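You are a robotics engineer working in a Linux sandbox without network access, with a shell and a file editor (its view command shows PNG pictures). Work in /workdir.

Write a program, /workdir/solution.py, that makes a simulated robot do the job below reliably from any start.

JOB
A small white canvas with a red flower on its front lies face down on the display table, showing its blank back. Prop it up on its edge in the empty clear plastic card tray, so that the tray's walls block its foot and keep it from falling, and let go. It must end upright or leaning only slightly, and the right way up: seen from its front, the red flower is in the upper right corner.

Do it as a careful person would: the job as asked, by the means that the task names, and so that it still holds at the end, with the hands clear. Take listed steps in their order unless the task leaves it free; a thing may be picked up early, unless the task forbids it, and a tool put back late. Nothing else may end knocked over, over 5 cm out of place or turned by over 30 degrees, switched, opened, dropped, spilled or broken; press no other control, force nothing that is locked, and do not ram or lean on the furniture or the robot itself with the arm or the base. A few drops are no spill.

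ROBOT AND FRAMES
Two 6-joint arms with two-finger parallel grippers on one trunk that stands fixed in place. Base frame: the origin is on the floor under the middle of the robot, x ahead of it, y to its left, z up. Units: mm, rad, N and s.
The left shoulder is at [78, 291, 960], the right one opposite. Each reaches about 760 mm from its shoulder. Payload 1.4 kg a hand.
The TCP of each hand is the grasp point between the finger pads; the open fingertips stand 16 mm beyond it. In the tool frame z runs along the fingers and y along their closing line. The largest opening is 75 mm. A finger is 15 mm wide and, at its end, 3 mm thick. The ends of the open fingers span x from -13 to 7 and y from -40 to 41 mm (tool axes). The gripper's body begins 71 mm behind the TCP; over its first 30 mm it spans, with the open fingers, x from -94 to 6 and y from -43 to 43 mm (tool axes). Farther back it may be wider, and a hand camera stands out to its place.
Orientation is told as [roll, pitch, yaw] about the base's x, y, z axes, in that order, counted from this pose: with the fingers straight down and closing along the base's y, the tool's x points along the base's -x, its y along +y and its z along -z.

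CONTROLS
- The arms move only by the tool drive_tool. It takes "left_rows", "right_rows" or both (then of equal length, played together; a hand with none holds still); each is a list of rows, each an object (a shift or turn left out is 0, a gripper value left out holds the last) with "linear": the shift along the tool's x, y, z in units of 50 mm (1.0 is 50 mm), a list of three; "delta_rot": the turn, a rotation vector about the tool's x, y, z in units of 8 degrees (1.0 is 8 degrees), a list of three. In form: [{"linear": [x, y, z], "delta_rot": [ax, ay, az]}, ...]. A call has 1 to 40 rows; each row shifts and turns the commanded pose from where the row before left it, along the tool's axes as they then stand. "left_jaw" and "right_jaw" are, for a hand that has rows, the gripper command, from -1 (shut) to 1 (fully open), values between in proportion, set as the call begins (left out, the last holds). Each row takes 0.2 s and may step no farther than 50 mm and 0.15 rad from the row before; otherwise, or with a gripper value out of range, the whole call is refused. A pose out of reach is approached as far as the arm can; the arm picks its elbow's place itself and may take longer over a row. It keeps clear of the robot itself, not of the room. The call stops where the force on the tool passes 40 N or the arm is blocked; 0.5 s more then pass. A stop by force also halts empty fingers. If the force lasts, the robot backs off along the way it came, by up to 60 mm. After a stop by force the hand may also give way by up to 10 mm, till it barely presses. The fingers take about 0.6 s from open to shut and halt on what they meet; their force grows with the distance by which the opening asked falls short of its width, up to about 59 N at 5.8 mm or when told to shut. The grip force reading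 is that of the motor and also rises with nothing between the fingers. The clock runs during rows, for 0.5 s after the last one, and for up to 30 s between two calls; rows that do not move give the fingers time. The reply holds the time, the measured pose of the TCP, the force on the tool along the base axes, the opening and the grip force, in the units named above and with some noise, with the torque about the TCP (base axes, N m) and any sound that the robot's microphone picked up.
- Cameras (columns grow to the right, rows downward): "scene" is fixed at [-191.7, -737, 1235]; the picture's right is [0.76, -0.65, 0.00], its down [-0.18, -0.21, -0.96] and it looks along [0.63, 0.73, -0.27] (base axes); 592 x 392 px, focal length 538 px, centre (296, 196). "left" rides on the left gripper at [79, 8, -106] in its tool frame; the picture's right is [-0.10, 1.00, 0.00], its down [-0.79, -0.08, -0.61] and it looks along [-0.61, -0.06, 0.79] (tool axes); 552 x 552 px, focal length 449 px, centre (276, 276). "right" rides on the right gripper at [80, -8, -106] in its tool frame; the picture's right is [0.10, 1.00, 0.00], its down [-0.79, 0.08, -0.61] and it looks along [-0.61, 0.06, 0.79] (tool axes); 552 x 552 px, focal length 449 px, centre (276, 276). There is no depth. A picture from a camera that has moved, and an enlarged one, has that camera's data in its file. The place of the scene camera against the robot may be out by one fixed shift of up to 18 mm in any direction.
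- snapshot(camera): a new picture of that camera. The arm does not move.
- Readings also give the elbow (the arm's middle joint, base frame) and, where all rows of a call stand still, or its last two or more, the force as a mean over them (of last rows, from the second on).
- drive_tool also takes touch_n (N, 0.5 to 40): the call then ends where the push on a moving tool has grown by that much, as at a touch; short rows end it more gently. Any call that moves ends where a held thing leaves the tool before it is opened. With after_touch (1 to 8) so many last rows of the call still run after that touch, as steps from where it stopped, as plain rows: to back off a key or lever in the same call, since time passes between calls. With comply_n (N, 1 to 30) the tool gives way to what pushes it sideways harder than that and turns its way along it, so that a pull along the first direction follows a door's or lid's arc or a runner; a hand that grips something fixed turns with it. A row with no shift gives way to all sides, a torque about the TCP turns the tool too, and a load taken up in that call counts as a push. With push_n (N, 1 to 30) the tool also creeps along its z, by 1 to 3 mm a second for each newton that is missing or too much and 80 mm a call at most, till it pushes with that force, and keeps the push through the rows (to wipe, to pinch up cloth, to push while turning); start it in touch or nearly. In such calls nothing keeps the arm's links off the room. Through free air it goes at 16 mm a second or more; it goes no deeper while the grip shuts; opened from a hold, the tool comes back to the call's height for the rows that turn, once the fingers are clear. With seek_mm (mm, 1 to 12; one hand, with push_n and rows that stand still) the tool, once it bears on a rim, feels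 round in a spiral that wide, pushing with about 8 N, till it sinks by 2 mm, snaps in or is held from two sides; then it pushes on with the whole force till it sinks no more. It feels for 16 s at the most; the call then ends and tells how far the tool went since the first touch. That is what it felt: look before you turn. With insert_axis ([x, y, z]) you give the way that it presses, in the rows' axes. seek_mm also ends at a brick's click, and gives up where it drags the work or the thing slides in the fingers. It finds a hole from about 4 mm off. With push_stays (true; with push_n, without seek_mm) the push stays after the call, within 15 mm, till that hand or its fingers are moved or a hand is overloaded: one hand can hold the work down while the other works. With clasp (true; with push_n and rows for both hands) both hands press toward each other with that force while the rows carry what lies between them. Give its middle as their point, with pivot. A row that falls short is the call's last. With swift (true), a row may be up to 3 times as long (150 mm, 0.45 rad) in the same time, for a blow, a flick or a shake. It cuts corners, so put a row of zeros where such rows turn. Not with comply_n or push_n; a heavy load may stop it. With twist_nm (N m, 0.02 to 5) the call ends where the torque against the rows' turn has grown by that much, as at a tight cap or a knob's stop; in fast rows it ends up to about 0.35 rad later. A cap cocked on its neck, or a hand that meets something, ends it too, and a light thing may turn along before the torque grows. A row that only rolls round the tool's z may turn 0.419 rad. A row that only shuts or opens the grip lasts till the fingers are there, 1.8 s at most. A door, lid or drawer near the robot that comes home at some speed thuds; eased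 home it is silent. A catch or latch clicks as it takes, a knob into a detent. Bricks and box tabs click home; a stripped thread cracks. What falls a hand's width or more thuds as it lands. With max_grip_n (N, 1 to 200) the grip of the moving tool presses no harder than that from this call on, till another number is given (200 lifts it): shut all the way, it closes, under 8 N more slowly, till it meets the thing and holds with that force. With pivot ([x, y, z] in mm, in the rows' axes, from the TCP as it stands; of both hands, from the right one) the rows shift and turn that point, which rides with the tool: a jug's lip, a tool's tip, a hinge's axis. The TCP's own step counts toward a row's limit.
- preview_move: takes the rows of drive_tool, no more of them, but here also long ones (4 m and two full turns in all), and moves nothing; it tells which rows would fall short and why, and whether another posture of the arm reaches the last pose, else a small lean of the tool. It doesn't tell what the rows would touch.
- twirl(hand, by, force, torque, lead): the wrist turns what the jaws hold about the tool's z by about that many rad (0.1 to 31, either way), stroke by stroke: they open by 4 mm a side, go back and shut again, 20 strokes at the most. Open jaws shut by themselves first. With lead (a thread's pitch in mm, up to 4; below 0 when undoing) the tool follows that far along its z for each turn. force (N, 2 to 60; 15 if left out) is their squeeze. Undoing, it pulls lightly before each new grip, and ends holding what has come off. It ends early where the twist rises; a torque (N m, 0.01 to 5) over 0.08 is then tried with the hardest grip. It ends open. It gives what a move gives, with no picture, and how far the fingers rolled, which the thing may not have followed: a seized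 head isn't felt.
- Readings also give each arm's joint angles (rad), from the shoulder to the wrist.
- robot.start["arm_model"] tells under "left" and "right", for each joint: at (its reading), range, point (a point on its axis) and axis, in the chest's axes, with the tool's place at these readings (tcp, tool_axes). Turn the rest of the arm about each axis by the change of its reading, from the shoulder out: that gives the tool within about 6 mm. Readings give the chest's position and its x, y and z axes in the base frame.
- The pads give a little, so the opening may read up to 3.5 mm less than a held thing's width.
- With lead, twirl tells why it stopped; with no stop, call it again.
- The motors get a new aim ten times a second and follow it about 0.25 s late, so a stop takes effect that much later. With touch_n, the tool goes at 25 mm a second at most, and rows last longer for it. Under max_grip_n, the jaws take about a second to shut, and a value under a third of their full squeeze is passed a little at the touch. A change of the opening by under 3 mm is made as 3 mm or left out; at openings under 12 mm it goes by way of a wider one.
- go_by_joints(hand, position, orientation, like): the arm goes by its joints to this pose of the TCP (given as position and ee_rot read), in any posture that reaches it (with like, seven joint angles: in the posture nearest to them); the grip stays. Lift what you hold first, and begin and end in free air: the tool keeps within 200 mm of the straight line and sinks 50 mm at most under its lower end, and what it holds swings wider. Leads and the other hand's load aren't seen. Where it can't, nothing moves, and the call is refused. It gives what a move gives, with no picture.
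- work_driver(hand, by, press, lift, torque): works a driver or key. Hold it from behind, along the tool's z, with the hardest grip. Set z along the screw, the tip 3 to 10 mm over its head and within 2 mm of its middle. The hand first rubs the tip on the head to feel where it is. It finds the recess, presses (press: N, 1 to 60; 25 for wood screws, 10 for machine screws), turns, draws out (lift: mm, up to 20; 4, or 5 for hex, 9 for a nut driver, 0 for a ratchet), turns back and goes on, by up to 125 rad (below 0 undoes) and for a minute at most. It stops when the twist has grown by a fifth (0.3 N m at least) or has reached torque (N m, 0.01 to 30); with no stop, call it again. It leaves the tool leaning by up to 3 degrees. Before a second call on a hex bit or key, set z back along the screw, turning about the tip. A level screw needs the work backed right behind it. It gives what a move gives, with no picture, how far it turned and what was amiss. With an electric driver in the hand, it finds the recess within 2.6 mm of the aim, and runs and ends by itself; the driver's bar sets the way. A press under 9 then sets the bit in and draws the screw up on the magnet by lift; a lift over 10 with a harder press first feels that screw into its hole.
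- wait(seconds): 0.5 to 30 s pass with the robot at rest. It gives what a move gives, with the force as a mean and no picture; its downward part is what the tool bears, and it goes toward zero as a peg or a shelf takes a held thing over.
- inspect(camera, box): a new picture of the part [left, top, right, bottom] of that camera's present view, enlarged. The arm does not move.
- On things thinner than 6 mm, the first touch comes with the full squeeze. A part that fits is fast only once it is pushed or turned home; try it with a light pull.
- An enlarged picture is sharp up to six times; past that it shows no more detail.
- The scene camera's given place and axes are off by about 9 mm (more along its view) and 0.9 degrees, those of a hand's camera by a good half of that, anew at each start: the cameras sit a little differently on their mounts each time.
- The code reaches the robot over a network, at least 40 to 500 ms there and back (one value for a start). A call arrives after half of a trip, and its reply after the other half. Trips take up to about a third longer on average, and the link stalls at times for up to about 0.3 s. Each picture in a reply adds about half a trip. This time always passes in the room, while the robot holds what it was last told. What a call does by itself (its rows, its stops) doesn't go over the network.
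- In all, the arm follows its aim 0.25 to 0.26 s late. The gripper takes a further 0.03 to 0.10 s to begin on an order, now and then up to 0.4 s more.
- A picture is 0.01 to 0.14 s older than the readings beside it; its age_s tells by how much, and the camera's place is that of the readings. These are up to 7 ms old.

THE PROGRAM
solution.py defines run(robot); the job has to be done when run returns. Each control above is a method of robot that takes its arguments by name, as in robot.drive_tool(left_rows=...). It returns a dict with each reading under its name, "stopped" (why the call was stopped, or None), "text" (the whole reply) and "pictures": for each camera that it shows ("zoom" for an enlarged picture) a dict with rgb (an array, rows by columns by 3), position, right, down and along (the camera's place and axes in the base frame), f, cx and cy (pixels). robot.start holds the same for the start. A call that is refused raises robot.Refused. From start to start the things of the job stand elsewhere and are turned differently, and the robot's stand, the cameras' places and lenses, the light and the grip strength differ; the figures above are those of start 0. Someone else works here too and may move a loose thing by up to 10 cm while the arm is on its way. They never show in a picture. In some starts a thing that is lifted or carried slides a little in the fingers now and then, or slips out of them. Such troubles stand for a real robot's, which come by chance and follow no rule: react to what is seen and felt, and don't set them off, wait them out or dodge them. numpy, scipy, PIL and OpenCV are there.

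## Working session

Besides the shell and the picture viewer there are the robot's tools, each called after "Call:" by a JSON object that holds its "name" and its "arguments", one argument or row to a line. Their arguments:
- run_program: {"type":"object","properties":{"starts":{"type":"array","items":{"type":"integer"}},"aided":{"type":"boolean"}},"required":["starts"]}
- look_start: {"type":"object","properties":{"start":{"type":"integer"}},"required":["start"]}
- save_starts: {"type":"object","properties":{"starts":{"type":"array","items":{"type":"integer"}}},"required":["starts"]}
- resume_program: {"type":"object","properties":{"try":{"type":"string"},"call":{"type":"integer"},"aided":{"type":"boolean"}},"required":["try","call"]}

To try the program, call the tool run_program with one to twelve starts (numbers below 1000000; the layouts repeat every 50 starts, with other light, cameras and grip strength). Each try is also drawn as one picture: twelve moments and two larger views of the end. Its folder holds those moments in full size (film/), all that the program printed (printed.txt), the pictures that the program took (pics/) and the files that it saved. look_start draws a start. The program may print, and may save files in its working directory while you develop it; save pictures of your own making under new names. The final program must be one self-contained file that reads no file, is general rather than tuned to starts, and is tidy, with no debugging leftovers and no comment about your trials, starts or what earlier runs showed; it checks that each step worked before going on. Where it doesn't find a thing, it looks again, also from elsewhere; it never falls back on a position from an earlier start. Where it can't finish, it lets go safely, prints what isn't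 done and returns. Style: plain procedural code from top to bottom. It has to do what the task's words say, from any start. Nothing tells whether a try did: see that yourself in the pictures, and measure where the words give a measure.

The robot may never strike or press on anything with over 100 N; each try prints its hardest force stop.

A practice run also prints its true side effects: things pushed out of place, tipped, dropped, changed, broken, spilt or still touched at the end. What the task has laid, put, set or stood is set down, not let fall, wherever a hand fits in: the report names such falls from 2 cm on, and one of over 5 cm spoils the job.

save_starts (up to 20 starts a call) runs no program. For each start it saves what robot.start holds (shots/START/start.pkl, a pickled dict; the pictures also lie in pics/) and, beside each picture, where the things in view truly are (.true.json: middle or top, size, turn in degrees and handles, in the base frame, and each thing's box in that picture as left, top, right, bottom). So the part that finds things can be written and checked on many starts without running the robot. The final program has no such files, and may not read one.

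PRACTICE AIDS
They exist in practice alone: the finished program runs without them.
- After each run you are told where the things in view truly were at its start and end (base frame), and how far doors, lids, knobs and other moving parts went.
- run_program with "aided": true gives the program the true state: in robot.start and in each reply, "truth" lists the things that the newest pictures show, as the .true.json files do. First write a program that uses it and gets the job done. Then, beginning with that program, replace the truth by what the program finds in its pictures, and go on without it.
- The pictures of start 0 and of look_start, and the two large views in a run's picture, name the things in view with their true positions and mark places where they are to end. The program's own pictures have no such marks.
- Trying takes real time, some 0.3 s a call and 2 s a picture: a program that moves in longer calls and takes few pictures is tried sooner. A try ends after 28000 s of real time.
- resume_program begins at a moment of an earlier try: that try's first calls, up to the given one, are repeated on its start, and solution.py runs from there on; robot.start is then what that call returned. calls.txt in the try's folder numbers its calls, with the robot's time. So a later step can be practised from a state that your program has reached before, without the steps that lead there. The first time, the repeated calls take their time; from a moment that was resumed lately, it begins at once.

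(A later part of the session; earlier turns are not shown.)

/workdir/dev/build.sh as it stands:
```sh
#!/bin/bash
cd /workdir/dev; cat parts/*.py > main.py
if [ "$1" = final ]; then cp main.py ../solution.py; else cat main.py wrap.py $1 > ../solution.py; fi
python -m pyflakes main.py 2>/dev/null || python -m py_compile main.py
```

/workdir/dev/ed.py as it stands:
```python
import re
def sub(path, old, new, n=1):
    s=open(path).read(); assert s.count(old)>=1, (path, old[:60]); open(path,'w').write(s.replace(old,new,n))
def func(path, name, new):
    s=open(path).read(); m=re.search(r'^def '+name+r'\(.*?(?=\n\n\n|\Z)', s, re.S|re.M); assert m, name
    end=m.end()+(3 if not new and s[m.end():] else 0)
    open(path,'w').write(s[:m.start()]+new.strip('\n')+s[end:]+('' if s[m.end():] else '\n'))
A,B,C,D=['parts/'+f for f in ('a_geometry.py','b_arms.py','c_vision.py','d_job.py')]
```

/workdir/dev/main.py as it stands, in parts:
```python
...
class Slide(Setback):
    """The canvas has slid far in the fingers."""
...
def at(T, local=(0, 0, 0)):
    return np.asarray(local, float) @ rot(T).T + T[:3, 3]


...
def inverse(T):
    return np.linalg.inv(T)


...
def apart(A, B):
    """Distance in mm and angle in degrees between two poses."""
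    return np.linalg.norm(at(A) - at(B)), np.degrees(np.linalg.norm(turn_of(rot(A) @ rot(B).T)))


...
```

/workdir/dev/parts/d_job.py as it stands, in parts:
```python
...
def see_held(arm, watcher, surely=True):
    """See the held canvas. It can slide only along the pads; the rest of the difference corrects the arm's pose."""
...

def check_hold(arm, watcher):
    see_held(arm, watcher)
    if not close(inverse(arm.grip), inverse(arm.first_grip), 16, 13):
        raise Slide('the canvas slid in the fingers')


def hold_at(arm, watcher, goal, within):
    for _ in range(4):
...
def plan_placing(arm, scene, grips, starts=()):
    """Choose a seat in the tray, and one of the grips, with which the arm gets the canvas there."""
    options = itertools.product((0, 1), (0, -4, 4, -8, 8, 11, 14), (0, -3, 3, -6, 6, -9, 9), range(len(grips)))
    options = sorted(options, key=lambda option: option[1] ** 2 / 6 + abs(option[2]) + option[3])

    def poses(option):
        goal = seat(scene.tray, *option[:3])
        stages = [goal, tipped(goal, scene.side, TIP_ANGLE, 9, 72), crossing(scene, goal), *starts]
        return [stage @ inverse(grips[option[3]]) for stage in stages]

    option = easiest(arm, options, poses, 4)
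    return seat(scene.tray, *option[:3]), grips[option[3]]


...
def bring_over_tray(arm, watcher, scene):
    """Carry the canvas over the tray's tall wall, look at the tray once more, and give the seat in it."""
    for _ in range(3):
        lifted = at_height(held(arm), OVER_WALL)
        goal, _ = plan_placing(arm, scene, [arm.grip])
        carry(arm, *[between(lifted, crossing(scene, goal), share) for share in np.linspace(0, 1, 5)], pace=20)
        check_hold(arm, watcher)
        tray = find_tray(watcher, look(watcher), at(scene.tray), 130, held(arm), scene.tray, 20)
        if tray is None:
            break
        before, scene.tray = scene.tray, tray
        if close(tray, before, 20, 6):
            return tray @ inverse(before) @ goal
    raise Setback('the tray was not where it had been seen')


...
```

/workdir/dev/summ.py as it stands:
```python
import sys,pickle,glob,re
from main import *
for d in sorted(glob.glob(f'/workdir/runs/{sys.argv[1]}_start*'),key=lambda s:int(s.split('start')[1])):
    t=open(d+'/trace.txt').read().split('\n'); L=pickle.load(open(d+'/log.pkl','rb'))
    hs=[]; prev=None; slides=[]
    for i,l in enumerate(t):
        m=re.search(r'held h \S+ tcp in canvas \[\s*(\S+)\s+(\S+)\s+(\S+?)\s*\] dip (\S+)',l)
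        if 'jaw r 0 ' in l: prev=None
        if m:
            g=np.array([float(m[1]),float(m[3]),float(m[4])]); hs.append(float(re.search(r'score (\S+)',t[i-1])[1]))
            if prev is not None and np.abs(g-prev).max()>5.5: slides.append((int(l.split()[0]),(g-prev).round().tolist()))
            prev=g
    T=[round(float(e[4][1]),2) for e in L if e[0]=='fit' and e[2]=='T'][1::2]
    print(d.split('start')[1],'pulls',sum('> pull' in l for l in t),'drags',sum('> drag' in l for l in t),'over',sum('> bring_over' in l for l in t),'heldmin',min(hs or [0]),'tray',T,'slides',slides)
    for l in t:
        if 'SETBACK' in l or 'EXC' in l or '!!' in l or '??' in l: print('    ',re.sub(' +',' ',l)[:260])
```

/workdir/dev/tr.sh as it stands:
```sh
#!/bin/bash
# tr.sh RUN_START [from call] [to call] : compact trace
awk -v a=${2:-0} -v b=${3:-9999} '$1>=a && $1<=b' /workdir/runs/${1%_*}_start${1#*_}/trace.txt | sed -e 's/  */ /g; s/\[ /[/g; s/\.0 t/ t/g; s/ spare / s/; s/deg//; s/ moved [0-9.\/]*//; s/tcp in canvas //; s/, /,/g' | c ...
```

```bash
cd /workdir/dev; python summ.py 037; ./tr.sh 037_11 40 120 | sed 's/ T=.*//' | grep -v "FIT T\|level\|find_tray\|flower\|EDGE" | cut -c1-140 | head -120
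```

```text
5 pulls 1 drags 0 over 3 heldmin 1.52 tray [1.13, 0.83, 0.63, 1.04, 0.46, 0.67, 0.89, 0.61, 0.86, 0.59] slides [(49, [0.0, -7.0, 1.0]), (87, [3.0, -15.0, 2.0])]
      51 117.1 SETBACK a pose is out of reach of the right arm ['do_job', 'place', 'set_into_tray', 'hold_at', 'settle', 'go'] C=[611, -94, 938] y-97.0 t13 T=[640, -105, 785] y88.0 t0
11 pulls 2 drags 0 over 1 heldmin 0.71 tray [1.13, 1.16, 1.14, 0.47, 0.92, 0.52, 0.59] slides []
      63 150.0 !! stopped in row 5 (right hand): the held thing left the tool; the commanded pose is now the measured one {}
      63 150.0 SETBACK stopped in row 5 (right hand): the held thing left the tool; the commanded pose is now the measured one ['do_job', 'place', 'carry_to_spot', 'carry', 'go', 'drive'] C=[597, -11, 801] y-177.0 t0 T=[661, -154, 785] y90.0 t0
28 pulls 1 drags 0 over 1 heldmin 1.85 tray [1.24, 1.24, 1.25, 0.74] slides []
65 pulls 2 drags 0 over 1 heldmin 1.75 tray [1.13, 1.3, 1.14, 0.95] slides []
 40 105.9 go r [572.2 -14.6 858.9] err [0.6 1.9 1.1] 0.4 s28 w24.5 C=[586,-8,813] y-179 t14
 41 105.9 FIT C [605.3 -9.8 838.1 hx4.3 upz+ t11.0] score 0.94 | C=[586,-8,813] y-179 t14
 41 105.9 FIT C [605.1 -17.7 799.5 hx6.0 upz+ t11.5] score 1.47 | C=[586,-8,813] y-179 t14
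 41 105.9 FIT C [595.7 -5.4 813.6 hx2.2 upz+ t13.5] score 1.71 | C=[586,-8,813] y-179 t14
 41 105.9 FIT C [595.9 -5.6 813.4 hx2.2 upz+ t13.5] score 1.69 | C=[586,-8,813] y-179 t14
 41 105.9 FIT C [595.5 -5.1 813.8 hx2.1 upz+ t13.7] score 1.81 | C=[586,-8,813] y-179 t14
 41 105.9 FIT C [595.7 -5.4 813.6 hx2.1 upz+ t13.7] score 1.76 | C=[586,-8,813] y-179 t14
 41 105.9 FIT C [595.3 -4.9 814.0 hx2.0 upz+ t13.8] score 1.75 | C=[586,-8,813] y-179 t14
 41 105.9 FIT C [603.5 -16.2 800.9 hx2.0 upz+ t14.7] score 1.06 | C=[586,-8,813] y-179 t14
 41 105.9 FIT C [589.4 -18.7 811.5 hx-4.9 upz+ t44.3] score 0.65 | C=[586,-8,813] y-179 t14
 41 105.9 FIT C [592.1 -13.8 797.7 hx-4.3 upx- t37.7] score 0.71 | C=[586,-8,813] y-179 t14
 41 105.9 held h 1.7 [-33.2 -0. 39.2] dip -2.3 corr [2.1 0.1 -0.5] [10.2 1. -1.3]
 41 105.9 > stand_on_spot
 42 116.4 go r [575.6 -14.4 852.2] err [0.7 -1.2 -2.2] 0.5 s10 w24.5 C=[600,-15,812] y-176 t1
 43 116.4 FIT C [609.2 -11.7 813.2 hx4.6 upz+ t0.6] score 1.85 | C=[600,-15,812] y-176 t1
 43 116.4 held h 11.7 [-33.4 -0. 36.4] dip -2.5 corr [2.6 0.1 -0. ] [10.1 2.2 -1.3]
 43 116.4 > set_down
 44 119.0 go r [575.4 -14.4 833.4] err [-0.2 1.7 5.5] 0.8 s8 w24.5 C=[601,-16,802] y-177 t1
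 45 119.0 FIT C [610.5 -12.2 803.3 hx3.9 upz+ t0.8] score 1.84 | C=[601,-16,802] y-177 t1
 45 119.0 held h 1.7 [-35. -0. 35.9] dip -2.6 corr [2.6 0.1 -0.4] [10.3 -0.1 -1.3]
 45 119.0 > shift_grip
 46 121.7 jaw r 52 -> 51.7 C=[602,-15,801] y-177 t0
 47 125.3 go r [604.5 -12.6 842. ] err [-0.4 -0.5 -1.4] 0.2 s21 w51.7 C=[602,-15,801] y-177 t0
 48 127.6 jaw r 0 -> 24.5 C=[602,-13,801] y-177 t1
 49 128.6 > set_into_tray
 50 130.0 go r [604.2 -13.1 865.6] err [0.1 1.8 0.3] 0.3 s20 w24.1 C=[601,-14,802] y-177 t1
 51 130.0 FIT C [610.1 -10.6 803.5 hx4.1 upz+ t0.8] score 1.84 | C=[601,-14,802] y-177 t1
 51 130.0 held h 2.3 [-5.7 0.1 62.3] dip 35.0 corr [1.8 0.1 -0.5] [10.2 1.2 -1.3]
 51 130.0 > carry_to_spot
 52 133.6 go r [603. -12.2 883.3] err [0.1 0.5 -1.7] 0.2 s20 w24.1 C=[598,-13,818] y-176 t0
 52 133.6 > stand_on_spot
 53 134.8 go r [603. -12.2 875.3] err [1.5 -0.2 1.7] 0.7 s21 w24.1 C=[600,-12,814] y-176 t1
 54 134.8 FIT C [609.2 -9.5 815.1 hx4.6 upz+ t0.9] score 1.86 | C=[600,-12,814] y-176 t1
 54 134.8 held h 13.7 [-4.8 0.1 62. ] dip 35.0 corr [1.9 0.1 0. ] [10.1 3.2 -1.3]
 54 134.8 > set_down
 55 137.6 go r [603.9 -12.1 859. ] err [-0.2 2.7 5.4] 0.5 s21 w24.1 C=[600,-14,801] y-176 t0
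 56 137.6 FIT C [609.2 -10.3 802.6 hx4.2 upz+ t0.9] score 1.94 | C=[600,-14,801] y-176 t0
 56 137.6 held h 1.3 [-5.2 0.1 61.8] dip 34.9 corr [1.9 0.1 -0.5] [10.2 1.9 -1.3]
 56 137.6 > shift_grip
 57 140.0 jaw r 52 -> 52.4 C=[600,-13,801] y-176 t0
 58 141.8 go r [603.3 -10.7 842. ] err [-0.8 0.7 -0.7] 0.2 s21 w52.4 C=[600,-13,801] y-176 t0
 59 143.9 jaw r 0 -> 24.5 C=[600,-13,801] y-176 t0
 60 144.9 > set_into_tray
 61 147.0 go r [602.4 -10. 866.3] err [0.5 1.1 1.2] 0.1 s21 w24.5 C=[598,-14,804] y-176 t1
 62 147.0 FIT C [607.0 -10.8 805.6 hx4.1 upz+ t1.1] score 1.84 | C=[598,-14,804] y-176 t1
 62 147.0 held h 4.4 [-3.7 0.2 61.9] dip 35.2 corr [1.5 0. -0.6] [10.3 0.3 -1.3]
 62 147.0 > carry_to_spot
 63 150.0 !! stopped in row 5 (right hand): the held thing left the tool; the commanded pose is now the measured one {}
 63 150.0 SETBACK stopped in row 5 (right hand): the held thing left the tool; the commanded pose is now the measured one ['do_job','place',
 63 150.0 > let_go
 63 150.0 > release
 64 151.4 jaw r 42 -> 42.2 C=[597,-11,801] y-177 t0
 65 154.6 go r [556.8 -13.9 960.9] err [0.1 -1. -0.9] 0.2 s22 w42.2 C=[597,-11,801] y-177 t0
 66 156.5 go r [486.8 -13.9 995.9] err [-0.3 -0.2 0.2] 0.2 s27 w42.2 C=[597,-11,801] y-177 t0
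 67 157.7 jaw r 75 -> 75.1 C=[597,-11,801] y-177 t0
 68 160.9 go r [380. -350. 1000.] err [-1.4 -2. 0.5] 0.4 s28 w75.1 C=[597,-11,801] y-177 t0
 68 160.9 > let_go
 69 162.1 jaw l 75 -> 74.8 C=[597,-11,801] y-177 t0
 70 164.7 go l [380. 350. 1000.] err [-0.1 0.2 -4.3] 0.5 s28 w74.8 C=[597,-11,801] y-177 t0
 70 164.7 > do_job
 70 164.7 > survey
 71 165.9 go l [380. 350. 1000.] err [-0.5 0.7 1.4] 0.2 s28 w74.8 C=[597,-11,801] y-177 t0
 72 168.5 go r [475.3 -117.9 1006.4] err [-1.3 0.9 -1.7] 0.4 s8 w75.1 C=[597,-11,801] y-177 t0
 73 168.5 FIT C [673.6 93.0 765.2 hx88.8 upy- t8.7] score 0.90 | C=[597,-11,801] y-177 t0
 73 168.5 FIT C [593.9 -4.6 798.1 hx6.7 upz+ t0.9] score 1.93 | C=[597,-11,801] y-177 t0
 75 174.8 go r [380. -350. 1000.] err [0.4 -0.5 0.5] 0.3 s28 w75.1 C=[597,-11,801] y-177 t0
 75 174.8 > start_watching
 76 177.4 go l [393.7 210.3 1001.2] err [2.6 0.3 1.7] 0.6 s27 w74.8 C=[597,-11,801] y-177 t0
 77 177.4 FIT C [606.4 111.6 872.7 hx-26.9 upz+ t10.6] score 1.01 | C=[597,-11,801] y-177 t0
 77 177.4 FIT C [603.2 -7.8 798.2 hx3.5 upz+ t0.4] score 1.75 | C=[597,-11,801] y-177 t0
 78 177.4 FIT C [603.6 -8.1 797.8 hx3.6 upz+ t0.4] score 1.91 | C=[597,-11,801] y-177 t0
 80 177.4 > plan_placing
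 80 177.4 chose (0,14,-9,6)
 80 177.4 > reach_round
 80 177.4 > take_bearings
 81 194.3 go r [492. -67.6 878.6] err [-0.9 0.2 -1.2] 0.4 s27 w75.1 C=[597,-11,801] y-177 t0
 82 194.3 FIT C [597.6 -5.9 800.4 hx6.0 upz+ t1.9] score 1.94 | C=[597,-11,801] y-177 t0
 82 194.3 FIT C [597.7 -5.9 800.3 hx6.0 upz+ t1.9] score 1.93 | C=[597,-11,801] y-177 t0
 83 194.3 FIT C [604.8 -8.7 801.4 hx3.7 upz+ t0.1] score 1.88 | C=[597,-11,801] y-177 t0
 84 198.4 go r [508. -15.3 935.1] err [-1.9 -0.5 -3.3] 0.5 s29 w75.1 C=[597,-11,801] y-177 t0
 85 200.6 go r [540.7 -13.3 882.2] err [-0.4 -0. -0.2] 0.2 s28 w75.1 C=[597,-11,801] y-177 t0
 86 203.3 go r [598. -9.8 842. ] err [-0.1 -0.1 0.9] 0.2 s22 w75.1 C=[597,-11,801] y-177 t0
 87 206.1 jaw r 0 -> 24.5 C=[597,-8,801] y-176 t0
 88 207.1 > set_into_tray
 89 208.5 go r [597.9 -9.9 867.9] err [0.1 -0.3 -1.3] 0.1 s21 w24.5 C=[595,-8,823] y-176 t1
 90 208.5 FIT C [603.5 -6.0 823.0 hx5.1 upz+ t0.7] score 1.90 | C=[595,-8,823] y-176 t1
 90 208.5 held h 21.6 [-6. -0.1 43.5] dip 34.5 corr [2.3 0.8 -0.9] [4.6 1.8 0.3]
 91 211.1 go r [598. -9.8 899.5] err [0.2 1.1 -0.2] 0.4 s20 w24.5 C=[596,-12,855] y-177 t0
 92 211.1 FIT C [604.5 -9.0 855.3 hx3.6 upz+ t0.8] score 1.91 | C=[596,-12,855] y-177 t0
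 92 211.1 held h 54.1 [-6.4 -0.1 44. ] dip 34.5 corr [2.4 0.9 -1.1] [4.7 0.8 0.3]
 93 214.4 go r [574.8 -11.3 967.7] err [0.4 -1.2 0.5] 0.3 s26 w24.5 C=[582,-13,926] y-177 t12
 94 214.4 FIT C [589.6 -12.1 926.9 hx5.0 upz+ t12.0] score 1.82 | C=[582,-13,926] y-177 t12
 94 214.4 held h 115.9 [-5.6 -0.1 43.4] dip 34.8 corr [2.9 0.9 0.5] [4.7 -0.5 0.3]
 94 214.4 > bring_over_tray
 94 214.4 > plan_placing
 94 214.4 chose (0,14,-9,0)
 95 221.3 go r [625.5 -170.2 966.9] err [2.2 -1.9 -0.7] 1.4 s6 w24.5 C=[631,-165,921] y-95 t15
 96 221.3 FIT C [643.0 -162.5 921.5 hx85.7 upz+ t15.3] score 1.88 | C=[631,-165,921] y-95 t15
 96 221.3 held h 112.9 [-5. -0.1 47.9] dip 31.1 corr [3.1 2.5 0.2] [8.2 -0.8 1.2]
 99 225.2 go r [631.8 -181.7 971.3] err [2.4 -0.2 -4.8] 0.8 s10 w24.5 C=[635,-172,921] y-96 t18
100 226.4 go r [631.8 -181.7 971.3] err [1.4 -0.7 -0.4] 0.6 s10 w24.5 C=[634,-172,925] y-97 t18
101 226.4 FIT C [648.9 -172.5 923.8 hx84.3 upz+ t18.5] score 1.94 | C=[634,-172,925] y-97 t18
101 226.4 held h 112.1 [-1.7 -0.1 50.6] dip 31.3 corr [3.1 2.7 0.1] [10.3 -1.2 1.7]
102 229.2 go r [638. -180. 935.5] err [0.6 -0. 1.9] 0.9 s12 w24.5 C=[639,-172,893] y-96 t19
103 230.7 go r [641.2 -162.5 931.5] err [0.4 -1. 2.3] 0.3 s13 w24.5 C=[641,-155,888] y-97 t18
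104 231.9 go r [641.2 -162.5 931.5] err [-1.6 -0.9 -2.3] 0.2 s13 w24.5 C=[639,-155,884] y-96 t18
105 233.1 go r [641.2 -162.5 931.5] err [-0.5 0.3 -1. ] 0.4 s13 w24.5 C=[640,-155,886] y-96 t18
106 233.1 FIT C [654.5 -154.6 884.0 hx84.3 upz+ t18.4] score 1.96 | C=[640,-155,886] y-96 t18
106 233.1 held h 72.3 [0.4 -0.1 49.1] dip 31.0 corr [3.2 2.3 -0.4] [11.2 -1.3 1.9]
107 239.6 go r [651.3 -154.4 883.9] err [0.9 0.1 2.7] 0.4 s11 w24.5 C=[650,-156,839] y-99 t14
108 239.6 FIT C [665.2 -155.0 836.3 hx81.5 upz+ t14.4] score 1.88 | C=[650,-156,839] y-99 t14
108 239.6 held h 33.6 [-0.8 -0.1 52. ] dip 31.3 corr [3.3 2.2 -0.6] [11.3 -1.3 2. ]
109 242.3 go r [656.6 -150.3 866.7] err [0.5 -0.9 1.4] 0.4 s11 w24.5 C=[655,-153,821] y-99 t14
110 242.3 FIT C [670.0 -152.2 818.0 hx81.5 upz+ t14.5] score 1.86 | C=[655,-153,821] y-99 t14
110 242.3 held h 15.8 [-0.9 -0.1 51.8] dip 31.2 corr [3.3 2.2 -0.6] [11.5 -1.3 2. ]
110 242.3 > set_down
111 244.9 go r [656.6 -150.5 851. ] err [1.1 -0.6 2.7] 0.3 s11 w24.5 C=[655,-153,806] y-99 t14
112 244.9 FIT C [670.5 -151.9 802.3 hx81.6 upz+ t14.3] score 1.88 | C=[655,-153,806] y-99 t14
112 244.9 held h 0.1 [-1. -0.1 52.9] dip 31.2 corr [3.3 2.3 -0.6] [11.4 -1.3 2. ]
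112 244.9 > release
```

View /workdir/runs/037_start11/film.png

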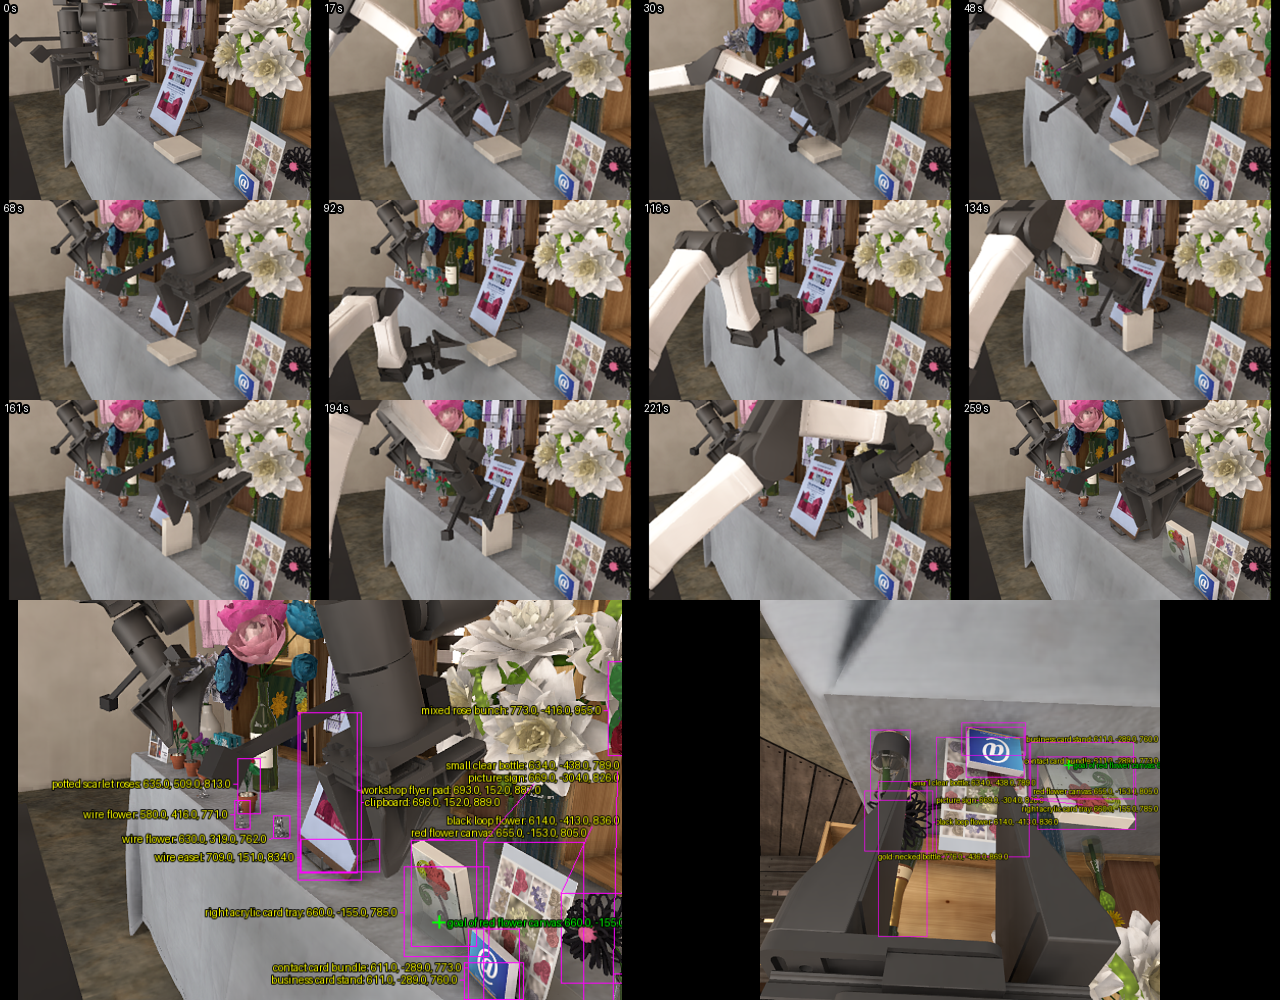

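```bash
cd /workdir/dev; ./tr.sh 037_5 24 124 | sed 's/ T=.*//' | grep -v "FIT\|level\|find_tray\|flower\|EDGE\|jaw" | cut -c1-120 | awk 'NR==1||$1>=37' | head -100
```

```text
 25 68.0 go r [529.4 59.1 752.5] err [0.3 -0.6 1.5] 0.4 s17 w75.0 C=[620,31,752] y-178 t90
 37 90.7 held h 2.2 [-33.5 -0. 28. ] dip 2.3 corr [-2.1 -0.1 1. ] [24.3 -3.9 -13.4]
 37 90.7 > shift_grip
 39 97.2 go r [638. 38.6 842. ] err [-0. -0.6 -0.1] 0.4 s12 w51.5 C=[653,38,801] y-177 t0
 41 100.6 > set_into_tray
 42 102.2 go r [638. 38. 866.9] err [-1.1 -0.9 -4.9] 0.7 s11 w24.4 C=[651,34,820] y-178 t2
 43 102.2 held h 21.2 [-19.1 -0.3 39. ] dip 35.1 corr [0. 0. 1.1] [24.5 -7.4 -13.4]
 44 105.3 go r [638. 38.3 895. ] err [-0.5 2.1 2.8] 0.7 s7 w24.4 C=[654,38,858] y-178 t1
 45 105.3 held h 59.2 [-20.1 -0.2 37.1] dip 35.3 corr [0.2 0. 1.2] [24.6 -9.5 -13.4]
 46 109.2 go r [615.9 37.4 958.1] err [0.2 0.6 -3.8] 0.7 s16 w24.4 C=[642,39,919] y-177 t11
 47 109.2 held h 110.7 [-21.9 -0.2 37.7] dip 35.8 corr [-1. -0. 2.4] [24.5 -7.5 -13.4]
 47 109.2 > bring_over_tray
 47 109.2 > plan_placing
 47 109.2 chose (0,4,-3,0)
 48 117.1 go r [627.2 -136.8 958.9] err [4.1 -2.8 -0.6] 1.5 s6 w24.4 C=[611,-94,938] y-97 t13
 49 117.1 held h 121.3 [-21.7 -0.2 30.5] dip 36.7 corr [-0.1 4.6 -1.7] [17.4 -6.9 -14. ]
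 51 117.1 SETBACK a pose is out of reach of the right arm ['do_job','place','set_into_tray','hold_at','settle','go'] C=[
 51 117.1 > let_go
 51 117.1 > carry_to_spot
 52 127.2 go r [632.5 37.4 946.5] err [-1.1 -0.7 -0. ] 0.5 s6 w24.4 C=[655,36,907] y-174 t0
 53 132.1 go r [632.5 37.4 823.5] err [7.1 5.7 18. ] 2.7 s14 w24.4 C=[664,42,802] y-175 t1
 53 132.1 > release
 55 137.5 go r [590.2 38.8 915.4] err [1. 0.2 -2.7] 0.3 s18 w42.5 C=[665,43,801] y-175 t0
 56 139.5 go r [520.2 38.8 950.4] err [-0.1 0.6 -0.7] 0.4 s24 w42.5 C=[665,43,801] y-175 t0
 58 145.1 go r [380. -350. 1000.] err [-0.8 -3.5 1.9] 0.5 s28 w75.0 C=[665,43,801] y-175 t0
 58 145.1 > let_go
 60 149.2 go l [380. 350. 1000.] err [0.9 0.3 -1.5] 0.3 s28 w74.8 C=[665,43,801] y-175 t0
 60 149.2 > do_job
 60 149.2 > survey
 61 150.6 go l [380. 350. 1000.] err [-0.7 -1.2 1. ] 0.1 s28 w74.8 C=[665,43,801] y-175 t0
 62 153.4 go r [461.5 -118.9 1006.7] err [-1. 0.7 0.9] 0.4 s11 w75.0 C=[665,43,801] y-175 t0
 65 160.5 go r [380. -350. 1000.] err [4.3 -5.4 -3. ] 0.4 s28 w75.0 C=[665,43,801] y-175 t0
 65 160.5 > start_watching
 66 163.3 go l [419.5 239.5 1004.5] err [-1.3 -0.6 1.5] 0.7 s30 w74.8 C=[665,43,801] y-175 t0
 70 163.3 > plan_placing
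 70 163.3 chose (0,4,-9,7)
 70 163.3 > reach_round
 70 163.3 > take_bearings
 71 181.7 go r [542.5 -15.7 873.3] err [-2.8 4.3 0.6] 0.4 s24 w75.0 C=[665,43,801] y-175 t0
 74 186.9 go r [558.5 33.9 935.1] err [-3. 4. 1.7] 0.7 s19 w75.0 C=[665,43,801] y-175 t0
 75 189.3 go r [591.2 36.6 882.2] err [-1.7 2.8 2.3] 0.7 s17 w75.0 C=[665,43,801] y-175 t0
 76 190.7 go r [591.2 36.6 882.2] err [-0.6 0.5 1.7] 0.2 s17 w75.0 C=[665,43,801] y-175 t0
 77 193.5 go r [648.3 41.4 842. ] err [-0.4 1. 0.1] 0.2 s7 w75.0 C=[665,43,801] y-175 t0
 79 197.8 > set_into_tray
 80 199.6 go r [647.9 42.3 867.1] err [-0.2 -1.8 -4.8] 0.4 s6 w24.4 C=[664,42,820] y-175 t1
 81 199.6 held h 18.4 [-20.1 -0. 42.5] dip 34.9 corr [-1.1 3.7 -0.3] [4. -8.9 -12.3]
 82 202.6 go r [647.2 41.2 898.5] err [0.5 1.4 4.4] 0.7 s4 w24.4 C=[663,44,857] y-174 t1
 83 202.6 held h 55 [-19.9 -0.1 45.7] dip 33.5 corr [-0.7 3.7 0.2] [4. -9.5 -12.3]
 84 206.3 go r [624.5 39.3 966.4] err [-0.2 0.6 -2.8] 0.3 s16 w24.4 C=[654,42,921] y-175 t12
 85 206.3 held h 110.4 [-23.3 -0.1 48.2] dip 33.5 corr [-0.9 3.7 0.1] [4. -9. -12.3]
 85 206.3 > bring_over_tray
 85 206.3 > plan_placing
 85 206.3 chose (0,4,-6,0)
 86 213.8 go r [618.7 -139.4 968.8] err [2.1 -0.8 -1.8] 1.1 s9 w24.4 C=[623,-112,941] y-98 t14
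 87 213.8 held h 127 [-20.2 -0. 33.3] dip 35.6 corr [-0.7 4.4 -0.6] [6.1 -9.3 -12.2]
 91 219.3 go r [621.5 -131.1 954.9] err [1.5 0.3 1.3] 0.2 s9 w24.4 C=[624,-106,928] y-97 t13
 92 219.3 held h 115.9 [-18.4 -0. 33.2] dip 35.8 corr [-0.7 4.7 -0.6] [6.2 -9.4 -12.1]
 93 222.5 go r [623.6 -129.6 916.2] err [1. -0.7 -8.3] 0.3 s12 w24.4 C=[625,-106,879] y-97 t12
 94 223.9 go r [625. -120.7 912.2] err [-0.3 0.1 -3.4] 0.5 s12 w24.4 C=[625,-97,879] y-97 t12
 95 225.3 go r [625. -120.7 912.2] err [0.8 -1.4 2.3] 0.5 s12 w24.4 C=[626,-96,884] y-97 t12
 96 226.7 go r [625. -120.7 912.2] err [1.5 -0.3 1.7] 0.7 s12 w24.4 C=[627,-96,885] y-97 t12
 97 226.7 held h 72.3 [-18.3 -0. 34.6] dip 35.6 corr [-0.7 4.8 -0.6] [5.9 -9.3 -12.2]
 98 233.6 go r [627.6 -117.5 870.3] err [1.5 9.8 18.6] 3.9 s10 w24.4 C=[629,-89,859] y-97 t7
 99 233.6 held h 51.7 [-16.5 -0. 33.1] dip 35.9 corr [-0.7 4.7 -0.8] [6.2 -9.4 -12.1]
 99 233.6 > bring_over_tray
 99 233.6 > plan_placing
 99 233.6 chose (0,4,-6,0)
100 238.2 go r [621.9 -127.4 955.5] err [0.7 -1.4 -2.7] 0.5 s8 w24.4 C=[622,-101,924] y-97 t12
101 238.2 held h 110.8 [-19.6 -0. 35.4] dip 35.8 corr [-0.7 4.8 -0.5] [6.1 -9.3 -12.2]
105 243.4 go r [623.2 -135.3 957.1] err [-0. 0.6 -1.6] 0.3 s10 w24.4 C=[623,-107,926] y-98 t12
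106 243.4 held h 112.8 [-19.3 -0. 36.1] dip 35.6 corr [-0.7 4.8 -0.6] [6.3 -9.4 -12.1]
107 246.6 go r [625.1 -135.5 918.8] err [-0.1 0.4 -0.8] 0.2 s13 w24.4 C=[625,-107,890] y-98 t12
108 248.0 go r [626.7 -126.6 914.8] err [0.4 -1.3 3.2] 0.4 s13 w24.4 C=[629,-104,890] y-99 t13
109 249.4 go r [626.7 -126.6 914.8] err [0.2 0.3 0.5] 0.3 s13 w24.4 C=[628,-102,887] y-98 t12
110 249.4 held h 74 [-18.6 -0. 34.4] dip 35.7 corr [-0.7 4.8 -0.6] [6.9 -9.5 -12.1]
111 256.3 go r [629.7 -122.4 870. ] err [-0.3 1.3 1.5] 0.6 s10 w24.4 C=[627,-104,838] y-99 t4
112 256.3 held h 33.9 [-16.6 -0. 35.5] dip 35.6 corr [-0.7 4.7 -0.8] [6.1 -9.3 -12.2]
113 259.3 go r [632.4 -114.8 851.2] err [0.3 0.4 -0.5] 0.5 s10 w24.4 C=[632,-98,818] y-99 t4
114 259.3 held h 13.9 [-16. -0. 35.] dip 35.4 corr [-0.7 4.7 -0.9] [7. -9.5 -12.1]
114 259.3 > set_down
115 262.2 go r [632.6 -114.1 835.1] err [-0.5 1.5 1.8] 0.6 s11 w24.4 C=[630,-97,805] y-99 t4
116 262.2 held h -1 [-14.8 -0. 35.9] dip 35.3 corr [-0.6 5. -0.8] [7.4 -9.5 -12.1]
116 262.2 > release
118 268.3 go r [620.1 -160.5 911. ] err [-2.1 0.9 -2. ] 0.6 s10 w42.5 C=[636,-99,804] y-101 t0
119 270.3 go r [550.1 -160.5 946. ] err [-1.4 -0.7 -2.9] 0.9 s21 w42.5 C=[636,-99,804] y-101 t0
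120 274.3 go r [380. -350. 1000.] err [-1.3 2. -0.5] 0.6 s28 w42.5 C=[636,-99,804] y-101 t0
120 274.3 > check_result
124 274.3 end cpu 58.175422686000005 C=[636,-99,804] y-101 t0
```

```bash
cd /workdir/dev; python - <<'EOF'
from ed import *
func(D,'check_hold','''
def check_hold(arm, watcher):
    see_held(arm, watcher)
    sunk = at(inverse(arm.grip))[2] - at(inverse(arm.first_grip))[2]
    if sunk > 16 or apart(arm.grip, arm.first_grip)[1] > 13:
        raise Slide('the canvas slid in the fingers')
''')
sub(D,"            return tray @ inverse(before) @ goal\n","            return plan_placing(arm, scene, [arm.grip])[0]\n")
sub(D,"abs(option[2]) + option[3])","abs(option[2]) + 1.5 * option[3])")
EOF
./build.sh; cp -r parts parts_v4
```

```text
(no output)
```

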